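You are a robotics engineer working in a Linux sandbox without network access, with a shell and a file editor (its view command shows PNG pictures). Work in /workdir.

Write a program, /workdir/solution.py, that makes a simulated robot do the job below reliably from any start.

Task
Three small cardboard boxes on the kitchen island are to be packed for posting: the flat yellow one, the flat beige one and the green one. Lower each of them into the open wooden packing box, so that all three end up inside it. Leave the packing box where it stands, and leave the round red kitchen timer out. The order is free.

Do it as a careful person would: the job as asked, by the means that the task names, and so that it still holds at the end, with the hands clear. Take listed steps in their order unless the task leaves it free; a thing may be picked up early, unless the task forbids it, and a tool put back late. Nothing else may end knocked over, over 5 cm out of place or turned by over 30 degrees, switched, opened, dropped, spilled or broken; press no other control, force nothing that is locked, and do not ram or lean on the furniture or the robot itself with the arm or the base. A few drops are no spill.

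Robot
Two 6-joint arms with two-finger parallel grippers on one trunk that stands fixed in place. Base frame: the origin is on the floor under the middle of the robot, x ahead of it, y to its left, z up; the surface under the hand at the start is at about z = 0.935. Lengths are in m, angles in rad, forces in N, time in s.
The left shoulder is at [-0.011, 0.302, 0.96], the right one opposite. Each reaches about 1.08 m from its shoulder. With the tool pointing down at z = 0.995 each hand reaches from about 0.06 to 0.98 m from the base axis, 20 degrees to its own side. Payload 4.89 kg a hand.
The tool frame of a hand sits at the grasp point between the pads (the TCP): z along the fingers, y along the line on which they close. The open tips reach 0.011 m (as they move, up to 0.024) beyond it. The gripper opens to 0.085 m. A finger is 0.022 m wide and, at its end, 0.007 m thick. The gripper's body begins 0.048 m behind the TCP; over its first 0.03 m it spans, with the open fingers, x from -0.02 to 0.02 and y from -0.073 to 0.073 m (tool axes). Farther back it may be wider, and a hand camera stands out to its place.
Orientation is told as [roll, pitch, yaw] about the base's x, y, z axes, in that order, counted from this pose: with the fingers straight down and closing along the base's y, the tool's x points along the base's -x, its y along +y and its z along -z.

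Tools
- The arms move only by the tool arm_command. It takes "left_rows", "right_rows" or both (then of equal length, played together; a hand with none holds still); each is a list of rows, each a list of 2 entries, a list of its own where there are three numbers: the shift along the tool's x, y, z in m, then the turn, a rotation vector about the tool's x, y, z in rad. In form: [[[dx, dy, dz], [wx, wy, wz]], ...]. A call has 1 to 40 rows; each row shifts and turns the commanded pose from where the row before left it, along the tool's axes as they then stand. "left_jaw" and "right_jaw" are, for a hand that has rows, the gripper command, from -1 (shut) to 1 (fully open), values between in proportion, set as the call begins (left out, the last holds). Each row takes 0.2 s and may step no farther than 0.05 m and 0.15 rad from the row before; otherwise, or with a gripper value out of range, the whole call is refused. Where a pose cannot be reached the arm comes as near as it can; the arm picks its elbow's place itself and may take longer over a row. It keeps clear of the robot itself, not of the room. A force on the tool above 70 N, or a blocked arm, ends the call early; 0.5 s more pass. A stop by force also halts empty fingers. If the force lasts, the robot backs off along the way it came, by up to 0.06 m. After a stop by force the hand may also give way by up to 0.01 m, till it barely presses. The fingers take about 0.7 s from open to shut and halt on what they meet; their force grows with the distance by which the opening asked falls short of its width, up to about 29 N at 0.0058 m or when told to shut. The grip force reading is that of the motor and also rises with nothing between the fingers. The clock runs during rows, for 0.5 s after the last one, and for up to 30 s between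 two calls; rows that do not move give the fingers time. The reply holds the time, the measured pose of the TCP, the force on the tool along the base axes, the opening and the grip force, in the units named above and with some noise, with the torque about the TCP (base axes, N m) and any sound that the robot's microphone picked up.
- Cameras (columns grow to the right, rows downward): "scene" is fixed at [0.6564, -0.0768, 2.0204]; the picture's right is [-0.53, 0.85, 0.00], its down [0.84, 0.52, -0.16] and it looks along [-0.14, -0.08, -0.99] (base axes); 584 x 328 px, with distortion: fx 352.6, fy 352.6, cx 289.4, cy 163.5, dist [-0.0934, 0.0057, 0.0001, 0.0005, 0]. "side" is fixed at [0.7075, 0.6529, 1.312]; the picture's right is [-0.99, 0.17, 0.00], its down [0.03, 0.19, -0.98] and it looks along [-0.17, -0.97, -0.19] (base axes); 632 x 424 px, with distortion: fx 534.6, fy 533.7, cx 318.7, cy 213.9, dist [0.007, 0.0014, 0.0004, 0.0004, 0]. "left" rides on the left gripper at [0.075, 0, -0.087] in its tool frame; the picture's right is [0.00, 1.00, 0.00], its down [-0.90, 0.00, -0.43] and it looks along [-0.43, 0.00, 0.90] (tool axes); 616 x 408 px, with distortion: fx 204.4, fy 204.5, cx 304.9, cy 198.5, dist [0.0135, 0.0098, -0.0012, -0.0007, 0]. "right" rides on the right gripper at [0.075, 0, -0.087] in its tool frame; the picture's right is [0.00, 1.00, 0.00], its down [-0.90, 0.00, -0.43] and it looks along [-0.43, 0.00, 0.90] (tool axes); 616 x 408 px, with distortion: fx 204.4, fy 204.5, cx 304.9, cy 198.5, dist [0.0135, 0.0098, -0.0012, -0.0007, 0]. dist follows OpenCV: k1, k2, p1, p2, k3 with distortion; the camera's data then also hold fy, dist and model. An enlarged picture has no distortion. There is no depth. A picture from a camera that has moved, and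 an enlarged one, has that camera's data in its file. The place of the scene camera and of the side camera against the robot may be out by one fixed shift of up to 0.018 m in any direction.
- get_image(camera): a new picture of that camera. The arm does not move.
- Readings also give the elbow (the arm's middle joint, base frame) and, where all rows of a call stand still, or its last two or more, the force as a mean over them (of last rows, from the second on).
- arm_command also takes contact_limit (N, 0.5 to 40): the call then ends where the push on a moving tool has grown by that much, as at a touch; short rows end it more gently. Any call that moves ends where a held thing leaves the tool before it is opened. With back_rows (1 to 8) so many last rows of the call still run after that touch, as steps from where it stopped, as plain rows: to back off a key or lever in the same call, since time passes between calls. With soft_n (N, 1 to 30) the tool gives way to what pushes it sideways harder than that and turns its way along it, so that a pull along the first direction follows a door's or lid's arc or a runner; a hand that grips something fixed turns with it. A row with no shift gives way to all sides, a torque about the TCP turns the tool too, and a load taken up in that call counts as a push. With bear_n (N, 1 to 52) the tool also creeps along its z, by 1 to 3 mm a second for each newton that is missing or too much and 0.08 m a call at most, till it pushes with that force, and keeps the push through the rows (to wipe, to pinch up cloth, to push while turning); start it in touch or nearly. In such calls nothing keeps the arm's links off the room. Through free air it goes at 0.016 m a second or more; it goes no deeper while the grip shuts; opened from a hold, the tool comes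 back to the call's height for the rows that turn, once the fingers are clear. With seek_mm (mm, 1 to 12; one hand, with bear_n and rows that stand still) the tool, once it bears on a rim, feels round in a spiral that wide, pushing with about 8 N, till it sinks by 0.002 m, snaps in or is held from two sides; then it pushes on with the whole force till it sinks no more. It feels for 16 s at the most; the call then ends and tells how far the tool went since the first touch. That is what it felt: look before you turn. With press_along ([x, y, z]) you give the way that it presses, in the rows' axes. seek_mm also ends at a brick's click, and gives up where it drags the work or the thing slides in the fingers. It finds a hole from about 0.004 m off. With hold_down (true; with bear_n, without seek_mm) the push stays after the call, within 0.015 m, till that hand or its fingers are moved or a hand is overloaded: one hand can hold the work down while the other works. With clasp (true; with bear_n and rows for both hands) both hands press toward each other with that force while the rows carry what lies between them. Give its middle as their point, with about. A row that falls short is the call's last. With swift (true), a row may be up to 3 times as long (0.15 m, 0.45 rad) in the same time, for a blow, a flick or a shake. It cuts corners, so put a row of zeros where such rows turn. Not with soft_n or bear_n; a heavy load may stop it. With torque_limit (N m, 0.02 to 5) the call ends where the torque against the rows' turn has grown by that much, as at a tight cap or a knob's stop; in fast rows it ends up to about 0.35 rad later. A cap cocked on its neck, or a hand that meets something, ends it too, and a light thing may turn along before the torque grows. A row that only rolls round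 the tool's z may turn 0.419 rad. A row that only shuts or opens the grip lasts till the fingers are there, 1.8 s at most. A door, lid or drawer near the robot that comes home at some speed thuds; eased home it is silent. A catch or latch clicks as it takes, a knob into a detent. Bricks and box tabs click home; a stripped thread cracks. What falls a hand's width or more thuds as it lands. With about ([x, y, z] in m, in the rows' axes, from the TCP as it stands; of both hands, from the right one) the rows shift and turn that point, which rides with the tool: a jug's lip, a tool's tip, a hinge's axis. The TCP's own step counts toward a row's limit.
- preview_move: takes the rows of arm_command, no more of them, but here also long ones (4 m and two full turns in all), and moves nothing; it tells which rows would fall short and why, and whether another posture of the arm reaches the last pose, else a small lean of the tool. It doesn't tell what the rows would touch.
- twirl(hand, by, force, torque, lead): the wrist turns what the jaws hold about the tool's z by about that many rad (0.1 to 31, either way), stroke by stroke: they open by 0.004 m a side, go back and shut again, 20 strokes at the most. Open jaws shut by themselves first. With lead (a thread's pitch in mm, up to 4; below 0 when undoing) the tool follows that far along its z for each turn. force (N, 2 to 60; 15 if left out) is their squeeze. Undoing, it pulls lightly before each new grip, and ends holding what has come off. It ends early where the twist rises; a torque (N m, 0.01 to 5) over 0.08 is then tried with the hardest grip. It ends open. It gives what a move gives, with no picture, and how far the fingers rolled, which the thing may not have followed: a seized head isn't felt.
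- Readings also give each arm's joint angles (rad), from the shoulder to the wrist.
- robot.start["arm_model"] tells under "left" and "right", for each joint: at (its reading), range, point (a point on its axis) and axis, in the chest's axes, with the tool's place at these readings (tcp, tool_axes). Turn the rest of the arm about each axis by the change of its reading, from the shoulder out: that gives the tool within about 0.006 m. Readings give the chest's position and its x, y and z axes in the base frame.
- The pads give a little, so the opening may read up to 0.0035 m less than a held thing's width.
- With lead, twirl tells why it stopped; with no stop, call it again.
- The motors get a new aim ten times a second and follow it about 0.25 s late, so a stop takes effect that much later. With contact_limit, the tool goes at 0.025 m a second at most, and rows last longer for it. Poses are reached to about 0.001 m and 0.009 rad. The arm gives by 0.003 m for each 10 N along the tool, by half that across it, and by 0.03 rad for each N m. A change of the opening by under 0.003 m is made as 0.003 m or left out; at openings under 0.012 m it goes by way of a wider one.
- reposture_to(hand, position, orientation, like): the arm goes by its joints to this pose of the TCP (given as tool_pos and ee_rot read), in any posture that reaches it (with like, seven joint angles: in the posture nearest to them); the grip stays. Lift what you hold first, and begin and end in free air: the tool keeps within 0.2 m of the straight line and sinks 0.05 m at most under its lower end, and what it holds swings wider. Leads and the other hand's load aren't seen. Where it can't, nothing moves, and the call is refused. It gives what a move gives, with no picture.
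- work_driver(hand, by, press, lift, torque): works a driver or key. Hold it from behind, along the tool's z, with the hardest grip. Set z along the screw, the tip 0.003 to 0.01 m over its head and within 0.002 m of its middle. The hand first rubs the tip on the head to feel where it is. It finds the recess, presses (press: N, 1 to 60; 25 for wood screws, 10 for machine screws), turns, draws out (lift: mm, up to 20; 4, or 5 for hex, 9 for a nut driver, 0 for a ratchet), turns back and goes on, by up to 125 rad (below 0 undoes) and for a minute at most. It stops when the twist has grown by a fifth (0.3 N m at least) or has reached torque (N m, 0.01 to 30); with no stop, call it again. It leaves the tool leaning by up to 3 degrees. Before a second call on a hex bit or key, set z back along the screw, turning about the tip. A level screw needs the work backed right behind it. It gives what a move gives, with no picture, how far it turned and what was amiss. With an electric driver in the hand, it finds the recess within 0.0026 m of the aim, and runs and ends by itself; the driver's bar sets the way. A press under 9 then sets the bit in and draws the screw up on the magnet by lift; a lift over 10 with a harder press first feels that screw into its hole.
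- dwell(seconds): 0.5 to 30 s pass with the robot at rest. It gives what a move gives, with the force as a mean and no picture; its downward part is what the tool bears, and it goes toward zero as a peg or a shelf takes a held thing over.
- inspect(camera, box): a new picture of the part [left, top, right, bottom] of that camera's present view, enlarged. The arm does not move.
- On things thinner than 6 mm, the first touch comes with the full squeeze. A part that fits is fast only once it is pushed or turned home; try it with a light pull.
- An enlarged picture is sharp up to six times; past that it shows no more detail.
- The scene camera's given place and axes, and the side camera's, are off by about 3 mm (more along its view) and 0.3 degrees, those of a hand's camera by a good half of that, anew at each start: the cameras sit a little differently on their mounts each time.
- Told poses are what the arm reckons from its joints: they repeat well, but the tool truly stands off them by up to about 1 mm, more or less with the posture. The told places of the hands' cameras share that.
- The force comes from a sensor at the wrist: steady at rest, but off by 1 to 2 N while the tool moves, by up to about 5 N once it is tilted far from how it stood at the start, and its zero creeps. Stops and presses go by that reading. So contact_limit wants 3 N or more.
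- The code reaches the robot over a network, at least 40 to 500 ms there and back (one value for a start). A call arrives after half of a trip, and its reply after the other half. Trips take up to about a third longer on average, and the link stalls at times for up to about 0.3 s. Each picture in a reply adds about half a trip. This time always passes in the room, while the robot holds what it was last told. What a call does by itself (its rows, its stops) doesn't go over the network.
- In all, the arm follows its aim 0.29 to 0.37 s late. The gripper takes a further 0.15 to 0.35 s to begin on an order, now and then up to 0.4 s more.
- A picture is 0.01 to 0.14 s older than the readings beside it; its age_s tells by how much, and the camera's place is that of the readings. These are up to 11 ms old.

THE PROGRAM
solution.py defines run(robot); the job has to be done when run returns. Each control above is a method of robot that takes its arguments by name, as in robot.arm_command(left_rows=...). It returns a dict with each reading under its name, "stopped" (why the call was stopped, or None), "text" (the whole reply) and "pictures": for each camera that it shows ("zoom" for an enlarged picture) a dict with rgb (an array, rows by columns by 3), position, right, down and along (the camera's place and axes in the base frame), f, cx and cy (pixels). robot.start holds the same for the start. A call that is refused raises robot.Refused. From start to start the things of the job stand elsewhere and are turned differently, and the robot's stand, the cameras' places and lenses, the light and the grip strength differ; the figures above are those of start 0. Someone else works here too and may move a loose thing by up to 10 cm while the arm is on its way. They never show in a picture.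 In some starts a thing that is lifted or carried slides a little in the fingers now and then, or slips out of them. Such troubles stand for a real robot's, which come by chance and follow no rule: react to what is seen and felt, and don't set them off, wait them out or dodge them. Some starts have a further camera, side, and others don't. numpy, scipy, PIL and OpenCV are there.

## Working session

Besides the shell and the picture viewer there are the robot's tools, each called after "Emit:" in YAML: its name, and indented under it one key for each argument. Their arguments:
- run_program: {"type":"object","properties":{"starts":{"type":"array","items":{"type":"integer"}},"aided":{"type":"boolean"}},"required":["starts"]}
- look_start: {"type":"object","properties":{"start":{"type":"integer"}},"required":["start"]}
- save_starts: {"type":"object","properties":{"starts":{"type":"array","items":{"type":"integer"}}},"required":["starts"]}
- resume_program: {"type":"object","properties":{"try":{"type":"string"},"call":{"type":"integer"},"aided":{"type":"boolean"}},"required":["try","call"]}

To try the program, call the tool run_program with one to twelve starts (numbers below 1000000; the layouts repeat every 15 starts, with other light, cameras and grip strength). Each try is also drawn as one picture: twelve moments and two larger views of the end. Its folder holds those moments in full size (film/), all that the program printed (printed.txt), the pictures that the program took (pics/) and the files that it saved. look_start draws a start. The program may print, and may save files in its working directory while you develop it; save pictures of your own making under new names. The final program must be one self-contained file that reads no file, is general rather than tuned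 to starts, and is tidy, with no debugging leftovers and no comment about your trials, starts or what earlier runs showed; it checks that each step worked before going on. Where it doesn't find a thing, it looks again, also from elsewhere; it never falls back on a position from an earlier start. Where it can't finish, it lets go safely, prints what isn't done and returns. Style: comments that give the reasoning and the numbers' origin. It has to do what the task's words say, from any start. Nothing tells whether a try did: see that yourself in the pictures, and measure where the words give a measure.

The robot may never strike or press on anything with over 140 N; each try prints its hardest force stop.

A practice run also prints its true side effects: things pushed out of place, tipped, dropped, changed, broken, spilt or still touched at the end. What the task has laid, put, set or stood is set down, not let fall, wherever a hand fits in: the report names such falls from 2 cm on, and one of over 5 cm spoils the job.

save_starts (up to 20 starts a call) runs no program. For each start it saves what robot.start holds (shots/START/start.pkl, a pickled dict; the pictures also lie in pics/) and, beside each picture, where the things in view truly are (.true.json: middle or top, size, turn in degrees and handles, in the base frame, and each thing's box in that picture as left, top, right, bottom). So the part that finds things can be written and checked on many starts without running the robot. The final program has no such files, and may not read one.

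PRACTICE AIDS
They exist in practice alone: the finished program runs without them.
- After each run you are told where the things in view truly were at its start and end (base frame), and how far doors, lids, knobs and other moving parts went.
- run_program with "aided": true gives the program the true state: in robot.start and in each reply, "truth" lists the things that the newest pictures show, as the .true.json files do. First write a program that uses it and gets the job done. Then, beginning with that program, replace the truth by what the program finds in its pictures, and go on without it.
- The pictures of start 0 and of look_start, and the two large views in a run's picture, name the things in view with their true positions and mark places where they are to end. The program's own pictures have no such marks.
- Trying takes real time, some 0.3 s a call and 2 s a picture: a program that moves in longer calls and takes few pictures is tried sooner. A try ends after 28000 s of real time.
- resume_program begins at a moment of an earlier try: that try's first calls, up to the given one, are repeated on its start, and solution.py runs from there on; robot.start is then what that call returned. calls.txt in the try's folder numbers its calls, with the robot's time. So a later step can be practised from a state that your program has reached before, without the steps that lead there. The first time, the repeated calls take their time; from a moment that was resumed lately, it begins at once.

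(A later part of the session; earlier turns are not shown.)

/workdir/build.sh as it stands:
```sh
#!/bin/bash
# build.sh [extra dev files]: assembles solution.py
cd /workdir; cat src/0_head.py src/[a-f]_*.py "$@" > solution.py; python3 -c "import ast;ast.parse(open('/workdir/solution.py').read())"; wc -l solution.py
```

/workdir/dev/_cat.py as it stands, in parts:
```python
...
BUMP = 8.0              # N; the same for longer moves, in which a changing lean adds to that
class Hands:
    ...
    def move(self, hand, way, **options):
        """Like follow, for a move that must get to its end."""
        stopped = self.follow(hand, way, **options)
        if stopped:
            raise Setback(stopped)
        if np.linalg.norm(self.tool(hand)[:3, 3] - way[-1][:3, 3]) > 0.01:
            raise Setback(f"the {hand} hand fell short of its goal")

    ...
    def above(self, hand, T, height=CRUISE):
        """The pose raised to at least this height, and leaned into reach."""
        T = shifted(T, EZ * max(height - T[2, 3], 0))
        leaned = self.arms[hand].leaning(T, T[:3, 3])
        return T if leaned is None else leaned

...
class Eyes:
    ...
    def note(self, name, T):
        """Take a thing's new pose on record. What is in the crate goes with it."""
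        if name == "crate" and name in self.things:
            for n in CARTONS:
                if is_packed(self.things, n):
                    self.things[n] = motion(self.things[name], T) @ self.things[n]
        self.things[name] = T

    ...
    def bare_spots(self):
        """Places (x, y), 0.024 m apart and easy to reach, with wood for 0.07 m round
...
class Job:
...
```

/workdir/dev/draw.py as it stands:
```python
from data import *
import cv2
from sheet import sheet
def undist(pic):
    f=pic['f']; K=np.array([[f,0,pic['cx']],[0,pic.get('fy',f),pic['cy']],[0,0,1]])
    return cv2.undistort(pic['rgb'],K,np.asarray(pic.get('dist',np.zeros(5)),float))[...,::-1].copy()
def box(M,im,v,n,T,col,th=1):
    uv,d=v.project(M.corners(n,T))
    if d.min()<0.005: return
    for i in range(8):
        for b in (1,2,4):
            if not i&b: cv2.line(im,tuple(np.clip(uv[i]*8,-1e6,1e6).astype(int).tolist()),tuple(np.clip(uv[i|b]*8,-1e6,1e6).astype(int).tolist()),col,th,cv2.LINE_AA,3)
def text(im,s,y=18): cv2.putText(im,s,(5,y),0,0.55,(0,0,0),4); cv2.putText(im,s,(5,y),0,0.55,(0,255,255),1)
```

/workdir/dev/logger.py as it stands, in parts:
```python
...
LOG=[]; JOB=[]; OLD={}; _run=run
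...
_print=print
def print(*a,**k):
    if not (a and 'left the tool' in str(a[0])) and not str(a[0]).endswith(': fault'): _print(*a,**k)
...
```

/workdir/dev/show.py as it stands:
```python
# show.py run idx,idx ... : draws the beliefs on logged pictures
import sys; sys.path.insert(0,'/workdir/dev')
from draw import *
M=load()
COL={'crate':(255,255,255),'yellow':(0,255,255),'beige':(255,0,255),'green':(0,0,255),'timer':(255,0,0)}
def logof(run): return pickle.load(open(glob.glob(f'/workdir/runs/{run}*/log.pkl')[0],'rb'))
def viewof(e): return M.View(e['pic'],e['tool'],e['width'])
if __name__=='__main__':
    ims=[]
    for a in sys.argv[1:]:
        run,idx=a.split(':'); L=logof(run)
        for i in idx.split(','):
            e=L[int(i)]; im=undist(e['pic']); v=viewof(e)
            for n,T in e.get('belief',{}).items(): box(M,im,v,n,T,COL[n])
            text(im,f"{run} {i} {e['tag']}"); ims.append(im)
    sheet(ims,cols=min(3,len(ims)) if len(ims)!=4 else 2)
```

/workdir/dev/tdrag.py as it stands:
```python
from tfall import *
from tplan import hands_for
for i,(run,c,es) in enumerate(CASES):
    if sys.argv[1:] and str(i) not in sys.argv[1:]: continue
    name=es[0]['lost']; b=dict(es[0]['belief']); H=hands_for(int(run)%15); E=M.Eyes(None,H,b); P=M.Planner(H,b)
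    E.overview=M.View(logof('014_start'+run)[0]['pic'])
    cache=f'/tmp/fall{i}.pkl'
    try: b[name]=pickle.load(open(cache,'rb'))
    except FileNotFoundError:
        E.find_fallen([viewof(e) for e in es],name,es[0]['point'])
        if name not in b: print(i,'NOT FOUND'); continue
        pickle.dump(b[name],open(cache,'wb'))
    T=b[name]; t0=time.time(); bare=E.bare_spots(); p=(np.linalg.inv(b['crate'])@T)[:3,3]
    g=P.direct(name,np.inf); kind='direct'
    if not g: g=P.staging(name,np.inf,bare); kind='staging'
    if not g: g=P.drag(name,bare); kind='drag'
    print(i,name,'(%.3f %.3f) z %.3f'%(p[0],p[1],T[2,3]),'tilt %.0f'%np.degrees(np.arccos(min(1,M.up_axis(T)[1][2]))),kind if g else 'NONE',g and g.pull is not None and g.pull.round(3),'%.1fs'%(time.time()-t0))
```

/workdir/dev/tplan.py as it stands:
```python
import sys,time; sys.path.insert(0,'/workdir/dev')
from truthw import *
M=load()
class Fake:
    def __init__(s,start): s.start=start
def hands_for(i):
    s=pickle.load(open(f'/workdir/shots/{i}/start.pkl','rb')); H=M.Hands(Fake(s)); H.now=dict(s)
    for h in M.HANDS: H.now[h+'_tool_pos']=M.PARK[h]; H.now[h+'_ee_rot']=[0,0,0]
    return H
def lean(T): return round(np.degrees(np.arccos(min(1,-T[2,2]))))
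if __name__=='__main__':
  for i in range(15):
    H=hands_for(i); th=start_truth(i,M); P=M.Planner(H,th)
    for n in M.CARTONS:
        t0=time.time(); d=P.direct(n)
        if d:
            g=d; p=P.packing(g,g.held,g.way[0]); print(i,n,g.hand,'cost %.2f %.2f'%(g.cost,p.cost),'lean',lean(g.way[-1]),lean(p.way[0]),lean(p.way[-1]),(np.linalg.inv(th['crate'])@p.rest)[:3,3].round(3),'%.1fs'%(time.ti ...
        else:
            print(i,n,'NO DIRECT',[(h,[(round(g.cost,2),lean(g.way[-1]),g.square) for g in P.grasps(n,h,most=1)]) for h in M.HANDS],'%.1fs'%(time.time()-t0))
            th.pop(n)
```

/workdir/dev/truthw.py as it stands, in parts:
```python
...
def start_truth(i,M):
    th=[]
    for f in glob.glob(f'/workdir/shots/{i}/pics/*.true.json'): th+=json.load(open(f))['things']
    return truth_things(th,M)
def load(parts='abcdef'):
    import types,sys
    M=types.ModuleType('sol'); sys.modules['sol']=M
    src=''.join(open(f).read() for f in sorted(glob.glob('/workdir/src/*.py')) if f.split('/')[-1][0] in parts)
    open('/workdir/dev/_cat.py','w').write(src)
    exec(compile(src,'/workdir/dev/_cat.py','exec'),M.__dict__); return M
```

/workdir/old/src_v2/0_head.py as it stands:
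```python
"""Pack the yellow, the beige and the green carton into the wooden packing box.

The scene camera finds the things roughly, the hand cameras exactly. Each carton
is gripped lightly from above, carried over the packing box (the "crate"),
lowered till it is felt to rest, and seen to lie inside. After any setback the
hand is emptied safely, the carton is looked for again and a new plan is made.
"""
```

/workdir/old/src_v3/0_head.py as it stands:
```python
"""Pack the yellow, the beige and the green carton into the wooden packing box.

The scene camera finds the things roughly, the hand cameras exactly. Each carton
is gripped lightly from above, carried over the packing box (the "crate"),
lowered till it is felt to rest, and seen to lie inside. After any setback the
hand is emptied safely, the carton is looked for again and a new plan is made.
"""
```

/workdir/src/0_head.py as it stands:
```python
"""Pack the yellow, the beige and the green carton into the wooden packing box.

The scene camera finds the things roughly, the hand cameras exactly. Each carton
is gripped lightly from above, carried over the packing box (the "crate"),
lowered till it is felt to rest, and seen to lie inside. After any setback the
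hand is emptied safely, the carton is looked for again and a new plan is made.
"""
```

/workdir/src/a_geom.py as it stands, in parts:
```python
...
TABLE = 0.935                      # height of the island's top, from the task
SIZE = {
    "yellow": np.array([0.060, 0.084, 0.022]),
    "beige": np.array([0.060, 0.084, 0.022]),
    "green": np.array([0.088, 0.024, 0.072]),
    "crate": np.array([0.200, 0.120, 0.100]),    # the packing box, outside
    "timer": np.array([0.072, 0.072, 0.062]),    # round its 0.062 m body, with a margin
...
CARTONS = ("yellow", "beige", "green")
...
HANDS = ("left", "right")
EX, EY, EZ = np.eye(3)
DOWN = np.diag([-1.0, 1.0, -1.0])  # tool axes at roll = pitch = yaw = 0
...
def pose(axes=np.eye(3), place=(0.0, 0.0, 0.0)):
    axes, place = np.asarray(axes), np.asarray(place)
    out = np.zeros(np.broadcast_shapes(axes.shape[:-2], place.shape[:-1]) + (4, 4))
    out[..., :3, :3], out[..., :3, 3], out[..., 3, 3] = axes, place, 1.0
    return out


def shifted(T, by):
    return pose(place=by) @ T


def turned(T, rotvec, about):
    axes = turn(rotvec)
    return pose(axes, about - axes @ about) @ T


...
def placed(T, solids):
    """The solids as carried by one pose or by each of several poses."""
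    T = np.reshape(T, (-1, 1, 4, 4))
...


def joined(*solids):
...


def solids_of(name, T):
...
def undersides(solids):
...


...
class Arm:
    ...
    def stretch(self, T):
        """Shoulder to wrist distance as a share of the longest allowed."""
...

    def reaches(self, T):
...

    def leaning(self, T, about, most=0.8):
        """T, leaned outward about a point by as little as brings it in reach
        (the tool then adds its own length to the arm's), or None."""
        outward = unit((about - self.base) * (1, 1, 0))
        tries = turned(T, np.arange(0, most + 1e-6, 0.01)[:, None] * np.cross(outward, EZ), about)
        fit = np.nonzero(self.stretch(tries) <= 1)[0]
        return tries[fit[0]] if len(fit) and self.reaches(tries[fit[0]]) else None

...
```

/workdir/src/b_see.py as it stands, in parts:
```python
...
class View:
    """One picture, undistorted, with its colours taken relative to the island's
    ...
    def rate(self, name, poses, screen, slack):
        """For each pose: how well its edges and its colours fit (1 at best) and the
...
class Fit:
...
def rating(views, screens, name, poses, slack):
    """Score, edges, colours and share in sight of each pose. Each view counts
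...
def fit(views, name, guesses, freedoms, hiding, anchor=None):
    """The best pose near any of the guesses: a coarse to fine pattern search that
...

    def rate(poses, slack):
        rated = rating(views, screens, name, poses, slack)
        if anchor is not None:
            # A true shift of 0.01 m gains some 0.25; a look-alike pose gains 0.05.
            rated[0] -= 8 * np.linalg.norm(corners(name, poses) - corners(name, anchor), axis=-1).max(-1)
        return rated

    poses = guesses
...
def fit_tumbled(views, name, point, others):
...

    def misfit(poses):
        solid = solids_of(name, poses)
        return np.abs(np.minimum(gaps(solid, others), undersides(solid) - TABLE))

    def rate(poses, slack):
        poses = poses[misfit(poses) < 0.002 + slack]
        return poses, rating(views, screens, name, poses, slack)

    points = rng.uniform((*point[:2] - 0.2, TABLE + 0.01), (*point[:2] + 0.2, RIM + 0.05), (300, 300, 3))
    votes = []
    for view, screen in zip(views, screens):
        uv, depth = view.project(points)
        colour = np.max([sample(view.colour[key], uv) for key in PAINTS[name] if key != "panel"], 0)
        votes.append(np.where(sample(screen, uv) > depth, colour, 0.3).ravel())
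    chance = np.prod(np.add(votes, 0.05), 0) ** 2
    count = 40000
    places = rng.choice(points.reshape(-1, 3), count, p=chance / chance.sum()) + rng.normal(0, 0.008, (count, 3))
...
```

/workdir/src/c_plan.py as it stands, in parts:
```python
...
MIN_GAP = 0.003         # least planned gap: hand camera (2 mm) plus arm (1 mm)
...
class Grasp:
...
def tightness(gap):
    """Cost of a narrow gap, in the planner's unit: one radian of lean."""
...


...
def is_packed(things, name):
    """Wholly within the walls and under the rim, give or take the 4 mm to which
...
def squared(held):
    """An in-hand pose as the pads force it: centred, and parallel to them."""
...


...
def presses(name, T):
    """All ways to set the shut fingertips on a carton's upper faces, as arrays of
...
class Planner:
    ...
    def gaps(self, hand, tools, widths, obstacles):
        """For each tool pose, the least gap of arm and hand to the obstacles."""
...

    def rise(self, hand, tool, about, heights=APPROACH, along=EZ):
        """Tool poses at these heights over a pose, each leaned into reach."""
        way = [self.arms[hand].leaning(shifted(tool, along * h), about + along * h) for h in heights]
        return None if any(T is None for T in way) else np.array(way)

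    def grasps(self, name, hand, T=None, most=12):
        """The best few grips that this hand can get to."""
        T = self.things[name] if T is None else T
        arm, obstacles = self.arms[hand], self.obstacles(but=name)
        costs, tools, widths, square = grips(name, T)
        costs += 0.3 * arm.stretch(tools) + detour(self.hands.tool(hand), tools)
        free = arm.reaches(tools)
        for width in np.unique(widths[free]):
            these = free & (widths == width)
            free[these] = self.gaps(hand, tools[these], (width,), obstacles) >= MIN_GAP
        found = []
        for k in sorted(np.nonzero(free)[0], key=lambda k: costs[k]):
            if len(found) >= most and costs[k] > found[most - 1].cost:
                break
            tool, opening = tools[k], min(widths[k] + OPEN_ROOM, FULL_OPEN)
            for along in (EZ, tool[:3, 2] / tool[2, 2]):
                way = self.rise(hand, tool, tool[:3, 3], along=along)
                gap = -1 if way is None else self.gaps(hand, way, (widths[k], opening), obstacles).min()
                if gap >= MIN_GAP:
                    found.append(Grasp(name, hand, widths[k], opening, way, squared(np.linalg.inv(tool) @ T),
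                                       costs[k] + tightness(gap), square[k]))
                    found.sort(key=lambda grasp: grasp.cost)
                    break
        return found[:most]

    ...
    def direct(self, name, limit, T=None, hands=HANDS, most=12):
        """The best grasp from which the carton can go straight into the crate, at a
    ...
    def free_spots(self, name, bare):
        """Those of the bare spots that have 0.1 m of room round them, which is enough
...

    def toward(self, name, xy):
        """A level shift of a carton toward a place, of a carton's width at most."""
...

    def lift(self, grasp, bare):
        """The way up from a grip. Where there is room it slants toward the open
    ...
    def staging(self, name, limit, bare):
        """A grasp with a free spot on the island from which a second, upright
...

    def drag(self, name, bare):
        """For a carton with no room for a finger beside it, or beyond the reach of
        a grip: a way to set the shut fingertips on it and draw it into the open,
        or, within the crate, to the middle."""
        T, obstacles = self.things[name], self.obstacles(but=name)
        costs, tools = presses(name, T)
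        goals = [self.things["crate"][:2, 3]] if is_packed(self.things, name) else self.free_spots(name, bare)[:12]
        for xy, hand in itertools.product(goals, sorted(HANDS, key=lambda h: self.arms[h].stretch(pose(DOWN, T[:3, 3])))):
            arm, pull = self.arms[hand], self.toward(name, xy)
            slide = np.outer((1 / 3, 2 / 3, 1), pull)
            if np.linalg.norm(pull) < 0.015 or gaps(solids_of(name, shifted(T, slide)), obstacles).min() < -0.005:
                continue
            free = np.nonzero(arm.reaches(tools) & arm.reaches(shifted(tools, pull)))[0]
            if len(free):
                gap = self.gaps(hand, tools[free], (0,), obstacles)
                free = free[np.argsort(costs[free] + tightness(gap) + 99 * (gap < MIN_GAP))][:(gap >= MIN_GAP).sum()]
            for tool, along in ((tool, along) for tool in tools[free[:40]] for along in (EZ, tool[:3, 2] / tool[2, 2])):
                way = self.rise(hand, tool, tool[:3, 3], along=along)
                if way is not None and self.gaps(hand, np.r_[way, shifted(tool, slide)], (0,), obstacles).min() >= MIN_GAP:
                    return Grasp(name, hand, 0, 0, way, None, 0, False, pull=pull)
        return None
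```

```bash
cd /workdir && python3 - <<'E'
p='src/c_plan.py'; s=open(p).read()
a=s.index('    def drag(self, name, bare):')
s=s[:a]+'''    def drag(self, name, bare):
        """For a carton with no room for a finger beside it, or beyond the reach of
        a grip: a way to set the shut fingertips on it and draw it into the open,
        or, within the crate, as far toward the middle as the hand has room for."""
        T, obstacles = self.things[name], self.obstacles(but=name)
        if is_packed(self.things, name):
            pulls = np.outer((1, 0.7, 0.4), self.toward(name, self.things["crate"][:2, 3]))
        else:
            pulls = [self.toward(name, xy) for xy in self.free_spots(name, bare)[:12]]
        hands = sorted(HANDS, key=lambda hand: self.arms[hand].stretch(pose(DOWN, T[:3, 3])))
        costs, tools = presses(name, T)
        for pull, hand in itertools.product(pulls, hands):
            slide = np.outer((1 / 3, 2 / 3, 1), pull)
            ends = np.array([tools, shifted(tools, pull)])
            k = np.nonzero(self.arms[hand].reaches(ends).all(0))[0]
            # A carton that is measured as 0.005 m inside a wall merely slides along it.
            if (not len(k) or np.linalg.norm(pull) < 0.012
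                    or gaps(solids_of(name, shifted(T, slide)), obstacles).min() < -0.005):
                continue
            gap = np.min([self.gaps(hand, end[k], (0,), obstacles) for end in ends], 0)
            k, gap = k[gap >= MIN_GAP], gap[gap >= MIN_GAP]
            for tool in tools[k[np.argsort(costs[k] + tightness(gap))[:40]]]:
                way, _ = self.way_down(hand, tool, (0,), obstacles)
                if way is not None and self.gaps(hand, shifted(tool, slide), (0,), obstacles).min() >= MIN_GAP:
                    return Grasp(name, hand, 0, 0, way, None, 0, False, pull=pull)
        return None
'''
s=s.replace('''    def grasps(self, name, hand, T=None, most=12):''','''    def way_down(self, hand, tool, widths, obstacles):
        """A free way to a tool pose, plumb or else along the fingers, with its
        least gap; or None."""
        for along in (EZ, tool[:3, 2] / tool[2, 2]):
            way = self.rise(hand, tool, tool[:3, 3], along=along)
            gap = -1 if way is None else self.gaps(hand, way, widths, obstacles).min()
            if gap >= MIN_GAP:
                return way, gap
        return None, 0

    def grasps(self, name, hand, T=None, most=12):''')
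a=s.index('            for along in (EZ, tool[:3, 2] / tool[2, 2]):\n                way = self.rise(hand, tool, tool[:3, 3], along=along)\n                gap = -1 if way is None else self.gaps(hand, way, (widths[k]'); b=s.index('        return found[:most]')
s=s[:a]+'''            way, gap = self.way_down(hand, tool, (widths[k], opening), obstacles)
            if way is not None:
                found.append(Grasp(name, hand, widths[k], opening, way, squared(np.linalg.inv(tool) @ T),
                                   costs[k] + tightness(gap), square[k]))
                found.sort(key=lambda grasp: grasp.cost)
'''+s[b:]
open(p,'w').write(s)
E
cat > dev/moves.py <<'E'

# ---- development only: falsifies the belief, as if someone had moved a thing
_MR=[]
def _shove(job,when,name,who):
    if not _MR or _MR[0] is not job:
        rng=np.random.default_rng(int(abs(job.robot.start['pictures']['scene']['position'][0])*1e6)); _MR[:]=[job,rng,{n:rng.choice(['pack','pack crate','plan','pick','put','put']) for n in CARTONS}]
    rng=_MR[1]
    if _MR[2].get(name)!=when or who not in job.things: return None
    del _MR[2][name]; T=job.things[who]
    box=lambda m,X:placed(X,(pose()[None],SIZE[m][None]/2))
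    for _ in range(100):
        a=rng.uniform(0,7); d=rng.uniform(.02,.1); X=shifted(turned(T,EZ*rng.uniform(-.35,.35),T[:3,3]),d*np.array([np.cos(a),np.sin(a),0]))
        rest=[box(m,Y) for m,Y in job.things.items() if m!=who and not is_packed(job.things,m) and not(when=='put' and m==name)]
        if gaps(box(who,X),joined(*rest)).min()>.03 and .4<X[0,3]<(.9 if who=='crate' else .97): break
    else: return None
    print('    MOVE',when,who,'%.3f'%d,'pic',len(LOG)); job.eyes.note(who,X); OLD.update(job.things); return X@np.linalg.inv(T)
_pack,_plan,_pick,_put0=Job.pack,Job.plan,Job.pick,Job.put
def _a(self,name):
    self._plans=0
    if self.eyes.scene_shift is not None or True: _shove(self,'pack',name,name); _shove(self,'pack crate',name,'crate')
    return _pack(self,name)
def _b(self,name):
    self._plans+=1
    if self._plans==2: _shove(self,'plan',name,name)
    return _plan(self,name)
def _c2(self,grasp):
    X=_shove(self,'pick',grasp.name,grasp.name)
    if X is not None:
        grasp=replace(grasp,way=X@grasp.way); self.hands.rise(grasp.hand); self.hands.move(grasp.hand,[self.hands.above(grasp.hand,grasp.way[0]),*grasp.way[:3]],contact_limit=BUMP)
    return _pick(self,grasp)
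def _d(self,held):
    if not self.grasp.spot: _shove(self,'put',self.grasp.name,'crate')
    return _put0(self,held)
Job.pack,Job.plan,Job.pick,Job.put=_a,_b,_c2,_d
E
./build.sh dev/logger.py dev/moves.py; cd dev; python3 tdrag.py 0 2 15 21 30
```

```text
1629 solution.py
0 yellow (-0.055 -0.008) z 0.960 tilt 1 drag [0.022 0.003 0.   ] 0.5s
2 green (0.042 0.026) z 0.986 tilt 3 drag [-0.042 -0.026  0.   ] 0.3s
15 green (0.044 0.001) z 0.957 tilt 0 drag [-0.021 -0.039  0.   ] 0.6s
21 green (0.049 -0.118) z 0.947 tilt 0 drag [-0.037  0.047  0.   ] 0.2s
30 yellow (0.057 -0.005) z 0.956 tilt 0 NONE None 0.8s
```

Emit:
run_program:
  starts: [261,262,263,264,265,266]
  aided: true

```text
start 261: the program ran to its end; ended at 305 s after 110 calls; force stops 0; side effects: none; picture: runs/020_start261/film.png
truly, at the start (base frame, m): seed box middle [0.492, -0.316, 0.946], turned 112.0 degrees; comb box middle [0.912, -0.223, 0.985], turned -9.0 degrees; seed box middle [0.644, -0.354, 0.946], turned 99.0 degrees; stock cube box middle [0.522, -0.059, 0.971], turned 120.0 degrees
truly, at the end (base frame, m): seed box middle [0.91, -0.225, 0.956], turned 171.0 degrees; comb box middle [0.912, -0.223, 0.985], turned -9.0 degrees; seed box middle [0.91, -0.226, 0.978], turned 170.0 degrees; stock cube box middle [0.859, -0.214, 0.981], turned 81.0 degrees
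truly, parts that move: island upper left drawer slides from 0 (shut) to 440 (open) mm: 0 at the start, 0 to 0 on the way, 0 at the end; island upper right drawer slides from 0 (shut) to 440 (open) mm: 0 at the start, 0 to 0 on the way, 0 at the end; dial turns from 0 (shut) to 355 (open) degrees: 0 at the start, 0 to 0 on the way, 0 at the end
    MOVE put crate 0.100 pic 4
Setback with the yellow box: the packing box does not show where it should be
    found 7 yellow (0.328 0.039) z 0.946 up 2 tilt 0
    MOVE pick beige 0.037 pic 16
Setback with the beige box: stopped in row 3 (right hand): the force on the tool changed by as much as was asked; the commanded pose now lies on the row's line, as far along as the tool got
    ERR 17 look crate crate 8 mm tilt 0
    found 18 beige (0.243 0.166) z 0.946 up 2 tilt 0
    in hand 27 green [-3.  0.  6.] 7
    MOVE put crate 0.086 pic 28
Setback with the green box: the packing box does not show where it should be
    found 31 green (0.405 -0.130) z 0.971 up 2 tilt 0
All three boxes are inside the packing box.
t 304.9 pics 39 cpu 63

start 262: the program ran to its end; ended at 271 s after 98 calls; force stops 0; side effects: none; picture: runs/020_start262/film.png
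truly, at the start (base frame, m): seed box middle [0.626, -0.144, 0.946], turned -140.0 degrees; comb box middle [0.818, -0.154, 0.985], turned -15.0 degrees; seed box middle [0.992, -0.274, 0.946], turned -147.0 degrees; stock cube box middle [0.713, 0.341, 0.971], turned -63.0 degrees
truly, at the end (base frame, m): seed box middle [0.816, -0.152, 0.956], turned 165.0 degrees; comb box middle [0.817, -0.154, 0.985], turned -15.0 degrees; seed box middle [0.816, -0.155, 0.978], turned 165.0 degrees; stock cube box middle [0.762, -0.138, 0.981], turned -105.0 degrees
truly, parts that move: dial turns from 0 (shut) to 355 (open) degrees: 0 at the start, 0 to 0 on the way, 0 at the end; island upper left drawer slides from 0 (shut) to 440 (open) mm: 0 at the start, 0 to 0 on the way, 0 at the end; island upper right drawer slides from 0 (shut) to 440 (open) mm: 0 at the start, 0 to 0 on the way, 0 at the end
    MOVE plan yellow 0.098 pic 2
    plan beige staging
    MOVE pick beige 0.050 pic 9
Setback with the beige box: stopped in row 3 (right hand): the force on the tool changed by as much as was asked; the commanded pose now lies on the row's line, as far along as the tool got
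    found 11 beige (-0.197 0.072) z 0.946 up 2 tilt 0
    plan beige staging
    MOVE pack green 0.066 pic 23
    look 23 green NOT SEEN
Setback with the green box: the green box does not show where it should be
    found 26 green (0.230 -0.454) z 0.971 up 2 tilt 0
All three boxes are inside the packing box.
t 270.8 pics 34 cpu 52

start 263: the program ran to its end; ended at 239 s after 80 calls; force stops 0; side effects: none; picture: runs/020_start263/film.png
truly, at the start (base frame, m): seed box middle [0.399, -0.387, 0.946], turned 22.0 degrees; comb box middle [0.66, 0.087, 0.985], turned -29.0 degrees; seed box middle [0.809, -0.286, 0.946], turned 113.0 degrees; stock cube box middle [0.48, 0.036, 0.971], turned -83.0 degrees; dial middle [0.689, 0.25, 0.983], turned to 0.0 degrees (shut 0.0, open 355.0); kitchen timer middle [0.689, 0.25, 0.952], turned -90.0 degrees
truly, at the end (base frame, m): seed box middle [0.658, 0.088, 0.956], turned -29.0 degrees; comb box middle [0.66, 0.087, 0.985], turned -29.0 degrees; seed box middle [0.656, 0.088, 0.978], turned 150.0 degrees; stock cube box middle [0.703, 0.063, 0.981], turned -119.0 degrees; pastry board middle [0.625, -0.735, 0.949], turned -90.0 degrees
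truly, parts that move: dial turns from 0 (shut) to 355 (open) degrees: 0 at the start, 0 to 0 on the way, 0 at the end; island upper right drawer slides from 0 (shut) to 440 (open) mm: 0 at the start, 0 to 0 on the way, 0 at the end; island upper left drawer slides from 0 (shut) to 440 (open) mm: 0 at the start, 0 to 0 on the way, 0 at the end
    MOVE pack yellow 0.049 pic 1
    MOVE pick beige 0.064 pic 8
Setback with the beige box: stopped in row 3 (right hand): the force on the tool changed by as much as was asked; the commanded pose now lies on the row's line, as far along as the tool got
Setback with the beige box: the right hand fell short of its goal
    MOVE pick green 0.075 pic 16
Setback with the green box: the jaws did not close on its sides
    found 18 green (0.129 0.133) z 0.971 up 2 tilt 0
All three boxes are inside the packing box.
t 238.0 pics 26 cpu 42

start 264: the program ran to its end; ended at 193 s after 73 calls; force stops 0; side effects: none; picture: runs/020_start264/film.png
truly, at the start (base frame, m): seed box middle [0.63, -0.379, 0.946], turned 70.0 degrees; comb box middle [0.663, -0.106, 0.985], turned 122.0 degrees; seed box middle [0.929, -0.148, 0.946], turned 76.0 degrees; stock cube box middle [0.503, -0.038, 0.971], turned 56.0 degrees
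truly, at the end (base frame, m): seed box middle [0.661, -0.105, 0.956], turned 122.0 degrees; comb box middle [0.663, -0.106, 0.985], turned 122.0 degrees; seed box middle [0.661, -0.106, 0.978], turned 122.0 degrees; stock cube box middle [0.689, -0.149, 0.981], turned 32.0 degrees
truly, parts that move: island upper right drawer slides from 0 (shut) to 440 (open) mm: 0 at the start, 0 to 0 on the way, 0 at the end; dial turns from 0 (shut) to 355 (open) degrees: 0 at the start, 0 to 0 on the way, 0 at the end; island upper left drawer slides from 0 (shut) to 440 (open) mm: 0 at the start, 0 to 0 on the way, 0 at the end
    MOVE plan yellow 0.051 pic 2
    MOVE pick beige 0.055 pic 9
Setback with the beige box: stopped in row 3 (right hand): the force on the tool changed by as much as was asked; the commanded pose now lies on the row's line, as far along as the tool got
    found 11 beige (-0.177 -0.201) z 0.946 up 2 tilt 0
    MOVE pack crate crate 0.099 pic 18
All three boxes are inside the packing box.
t 192.4 pics 25 cpu 39

start 265: the program ran to its end; ended at 245 s after 94 calls; force stops 0; side effects: none; picture: runs/020_start265/film.png
truly, at the start (base frame, m): seed box middle [0.553, -0.189, 0.946], turned 164.0 degrees; comb box middle [0.62, 0.045, 0.985], turned 33.0 degrees; seed box middle [0.821, -0.371, 0.946], turned 157.0 degrees; stock cube box middle [0.654, 0.413, 0.971], turned 138.0 degrees
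truly, at the end (base frame, m): seed box middle [0.622, 0.046, 0.956], turned -146.0 degrees; comb box middle [0.62, 0.045, 0.985], turned 33.0 degrees; seed box middle [0.625, 0.047, 0.978], turned -146.0 degrees; stock cube box middle [0.576, 0.017, 0.981], turned 124.0 degrees
truly, parts that move: island upper left drawer slides from 0 (shut) to 440 (open) mm: 0 at the start, 0 to 0 on the way, 0 at the end; dial turns from 0 (shut) to 355 (open) degrees: 0 at the start, 0 to 0 on the way, 0 at the end; island upper right drawer slides from 0 (shut) to 440 (open) mm: 0 at the start, 0 to 0 on the way, 0 at the end
    MOVE pick yellow 0.086 pic 3
Setback with the yellow box: the jaws did not close on its sides
    found 5 yellow (-0.183 -0.156) z 0.946 up 2 tilt 0
    MOVE plan beige 0.039 pic 13
    MOVE pick green 0.057 pic 20
Setback with the green box: the jaws did not close on its sides
    found 22 green (0.229 0.289) z 0.971 up 2 tilt 0
All three boxes are inside the packing box.
t 245.1 pics 30 cpu 50

start 266: the program ran to its end; ended at 271 s after 94 calls; force stops 0; side effects: none; picture: runs/020_start266/film.png
truly, at the start (base frame, m): seed box middle [0.474, 0.153, 0.946], turned 148.0 degrees; comb box middle [0.866, 0.077, 0.985], turned -8.0 degrees; seed box middle [0.975, -0.063, 0.946], turned 149.0 degrees; stock cube box middle [0.559, 0.395, 0.971], turned 64.0 degrees
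truly, at the end (base frame, m): seed box middle [0.865, 0.076, 0.956], turned 172.0 degrees; comb box middle [0.866, 0.077, 0.985], turned -8.0 degrees; seed box middle [0.867, 0.076, 0.978], turned 172.0 degrees; stock cube box middle [0.814, 0.085, 0.981], turned 83.0 degrees
truly, parts that move: island upper left drawer slides from 0 (shut) to 440 (open) mm: 0 at the start, 0 to 0 on the way, 0 at the end; dial turns from 0 (shut) to 355 (open) degrees: 0 at the start, 0 to 0 on the way, 0 at the end
    MOVE pick yellow 0.086 pic 3
Setback with the yellow box: the jaws did not close on its sides
    found 5 yellow (0.398 -0.023) z 0.946 up 2 tilt 0
    MOVE put crate 0.093 pic 15
Setback with the beige box: the packing box does not show where it should be
    found 18 beige (-0.127 0.129) z 0.946 up 2 tilt 0
    MOVE pack green 0.098 pic 25
All three boxes are inside the packing box.
t 271.0 pics 31 cpu 58
```

```bash
cd /workdir && sed -n 20,45p runs/020_start263/calls.txt | tr '\n' ';'; python3 - <<'E'
import sys; sys.path.insert(0,'/workdir/dev')
from show import *
L=logof('020_start263')
for i in range(6,13):
    e=L[i]; print(i,e['tag'],e['cam'],e['t'],None if e['tool'] is None else (e['tool'][:3,3].round(3),e['tool'][:3,0].round(2),e['tool'][:3,2].round(2)))
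E
```

```text
20 58.9 s arm_command;21 59.2 s get_image;22 67.7 s arm_command;23 68.0 s get_image;24 70.8 s arm_command;25 79.1 s arm_command;26 81.6 s arm_command;27 83.9 s arm_command;28 89.4 s arm_command;29 89.8 s get_image;30 96.5 s arm_command;31 96.9 s get_image;32 105.2 s arm_command;33 105.6 s get_image;34 109.3 s arm_command;35 111.4 s arm_command;36 113.8 s arm_command;37 114.1 s get_image;38 119.0 s arm_command;39 119.4 s get_image;40 122.3 s arm_command;41 127.4 s arm_command;42 129.4 s arm_command;43 132.3 s arm_command;44 132.6 s get_image;45 137.7 s arm_command;6 look beige right 58.9 (array([ 0.814, -0.285,  1.109]), array([ 0.93,  0.37, -0.  ]), array([-0.  ,  0.01, -1.  ]))
7 look beige right 67.7 (array([ 0.806, -0.285,  0.992]), array([0.92, 0.39, 0.  ]), array([ 0.  , -0.01, -1.  ]))
8 survey scene 89.4 None
9 look beige right 96.5 (array([ 0.811, -0.286,  1.107]), array([-0.93, -0.37,  0.01]), array([-0.01,  0.  , -1.  ]))
10 look beige right 105.2 (array([ 0.81 , -0.287,  0.993]), array([-0.93, -0.37, -0.  ]), array([ 0.,  0., -1.]))
11 held beige right 113.8 (array([ 0.808, -0.289,  1.058]), array([-0.92, -0.39,  0.  ]), array([-0., -0., -1.]))
12 look crate right 119.0 (array([0.656, 0.09 , 1.08 ]), array([-0.48, -0.87,  0.01]), array([-0.  , -0.01, -1.  ]))
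```

```bash
cd /workdir && cat >> dev/logger.py <<'E'
_mv=Hands.move
def _mv2(self,hand,way,**o):
    a=self.tool(hand)
    try: return _mv(self,hand,way,**o)
    except Setback as e:
        if 'short' in str(e):
            _print('    SHORT from',a[:3,3],'goal',way[-1][:3].round(3).tolist(),'stretch',self.arms[hand].stretch(way[-1]),'got',self.tool(hand)[:3].round(3).tolist(),self.now[hand+'_joint angles'],[l for l in self.now['text'].split('\n') if not l.startswith(('left','right','chest'))])
        raise
Hands.move=_mv2
E
./build.sh dev/logger.py dev/moves.py
```

```text
1638 solution.py
```

Emit:
run_program:
  starts: [263]
  aided: true

```text
start 263: the program ran to its end; ended at 232 s after 80 calls; force stops 0; side effects: none; picture: runs/021_start263/film.png
truly, at the start (base frame, m): seed box middle [0.399, -0.387, 0.946], turned 22.0 degrees; comb box middle [0.66, 0.087, 0.985], turned -29.0 degrees; seed box middle [0.809, -0.286, 0.946], turned 113.0 degrees; stock cube box middle [0.48, 0.036, 0.971], turned -83.0 degrees; dial middle [0.689, 0.25, 0.983], turned to 0.0 degrees (shut 0.0, open 355.0); kitchen timer middle [0.689, 0.25, 0.952], turned -90.0 degrees
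truly, at the end (base frame, m): seed box middle [0.658, 0.089, 0.956], turned -29.0 degrees; comb box middle [0.66, 0.087, 0.985], turned -29.0 degrees; seed box middle [0.656, 0.088, 0.978], turned 150.0 degrees; stock cube box middle [0.703, 0.062, 0.981], turned -120.0 degrees; pastry board middle [0.625, -0.735, 0.949], turned -90.0 degrees
truly, parts that move: dial turns from 0 (shut) to 355 (open) degrees: 0 at the start, 0 to 0 on the way, 0 at the end; island upper right drawer slides from 0 (shut) to 440 (open) mm: 0 at the start, 0 to 0 on the way, 0 at the end; island upper left drawer slides from 0 (shut) to 440 (open) mm: 0 at the start, 0 to 0 on the way, 0 at the end
    MOVE pack yellow 0.049 pic 1
    MOVE pick beige 0.064 pic 8
Setback with the beige box: stopped in row 3 (right hand): the force on the tool changed by as much as was asked; the commanded pose now lies on the row's line, as far along as the tool got
    SHORT from [ 0.8416 -0.2302  0.9698] goal [[0.958, 0.287, 0.001, 0.842], [0.287, -0.958, -0.009, -0.23], [-0.002, 0.009, -1.0, 1.175]] stretch 1.0243226078805523 got [[0.958, 0.287, 0.003, 0.84], [0.287, -0.958, 0.001, -0.232], [0.003, 0.0, -1.0, 1.155]] [0.068, 0.988, 0.0, 0.04, 1.031, 1.569, 2.918] ['t: 82.1']
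Setback with the beige box: the right hand fell short of its goal
    MOVE pick green 0.075 pic 16
Setback with the green box: the jaws did not close on its sides
    found 18 green (0.129 0.134) z 0.971 up 2 tilt 0
All three boxes are inside the packing box.
t 231.7 pics 26 cpu 38
```

```bash
cd /workdir && python3 - <<'E'
p='src/a_geom.py'; s=open(p).read()
s=s.replace('return tries[fit[0]] if len(fit) and self.reaches(tries[fit[0]]) else None','return tries[fit[0]] if len(fit) else None')
open(p,'w').write(s)
p='src/c_plan.py'; s=open(p).read()
s=s.replace('''        way = [self.arms[hand].leaning(shifted(tool, along * h), about + along * h) for h in heights]
        return None if any(T is None for T in way) else np.array(way)
''','''        arm = self.arms[hand]
        way = [arm.leaning(shifted(tool, along * h), about + along * h) for h in heights]
        return np.array(way) if all(T is not None and arm.reaches(T) for T in way) else None
''')
open(p,'w').write(s)
p='src/b_see.py'; s=open(p).read()
a=s.index('    def misfit(poses):'); b=s.index('    points = rng.uniform(')
s=s[:a]+'''    def rate(poses, slack):
        solids = solids_of(name, poses)
        misfit = np.abs(np.minimum(gaps(solids, others), undersides(solids) - TABLE))
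        poses = poses[misfit <= max(0.002 + slack, misfit.min())]
        return poses, rating(views, screens, name, poses, slack)

'''+s[b:]
open(p,'w').write(s)
E
./build.sh dev/logger.py; cat > dev/tbare.py <<'E'
from tplan import *
import glob
from show import logof
res=[]
for f in sorted(glob.glob('/workdir/shots/*/start.pkl'))+sorted(glob.glob('/workdir/runs/01[2-9]*/log.pkl')):
    s=pickle.load(open(f,'rb')); pic=s['pictures']['scene'] if isinstance(s,dict) else s[0]['pic']
    E=M.Eyes(None,None,{}); E.overview=M.View(pic); b=E.bare_spots()
    res.append((len(b),f[9:30],b.min(0).round(2).tolist() if len(b) else 0,b.max(0).round(2).tolist() if len(b) else 0))
print(len(res)); [print(r) for r in sorted(res)[:6]]; print(sorted(res)[len(res)//2])
H=hands_for(3); th=start_truth(3,M); P=M.Planner(H,th); e=np.zeros((0,2))
print(P.staging('beige',np.inf,e),P.drag('beige',e),P.lift(P.direct('yellow',9),e).shape)
E
cd dev; python3 tbare.py
```

```text
1603 solution.py
81
(58, 'runs/014_start230/log', [0.45, -0.36], [0.66, 0.14])
(58, 'runs/017_start230/log', [0.45, -0.36], [0.66, 0.14])
(314, 'runs/012_start201/log', [0.5, -0.36], [0.88, 0.07])
(349, 'runs/016_start249/log', [0.5, -0.36], [0.88, 0.29])
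(349, 'runs/017_start249/log', [0.5, -0.36], [0.88, 0.29])
(350, 'runs/015_start246/log', [0.5, -0.36], [0.88, 0.12])
(508, 'runs/013_start220/log', [0.47, -0.36], [0.88, 0.36])
None None (4, 4, 4)
```

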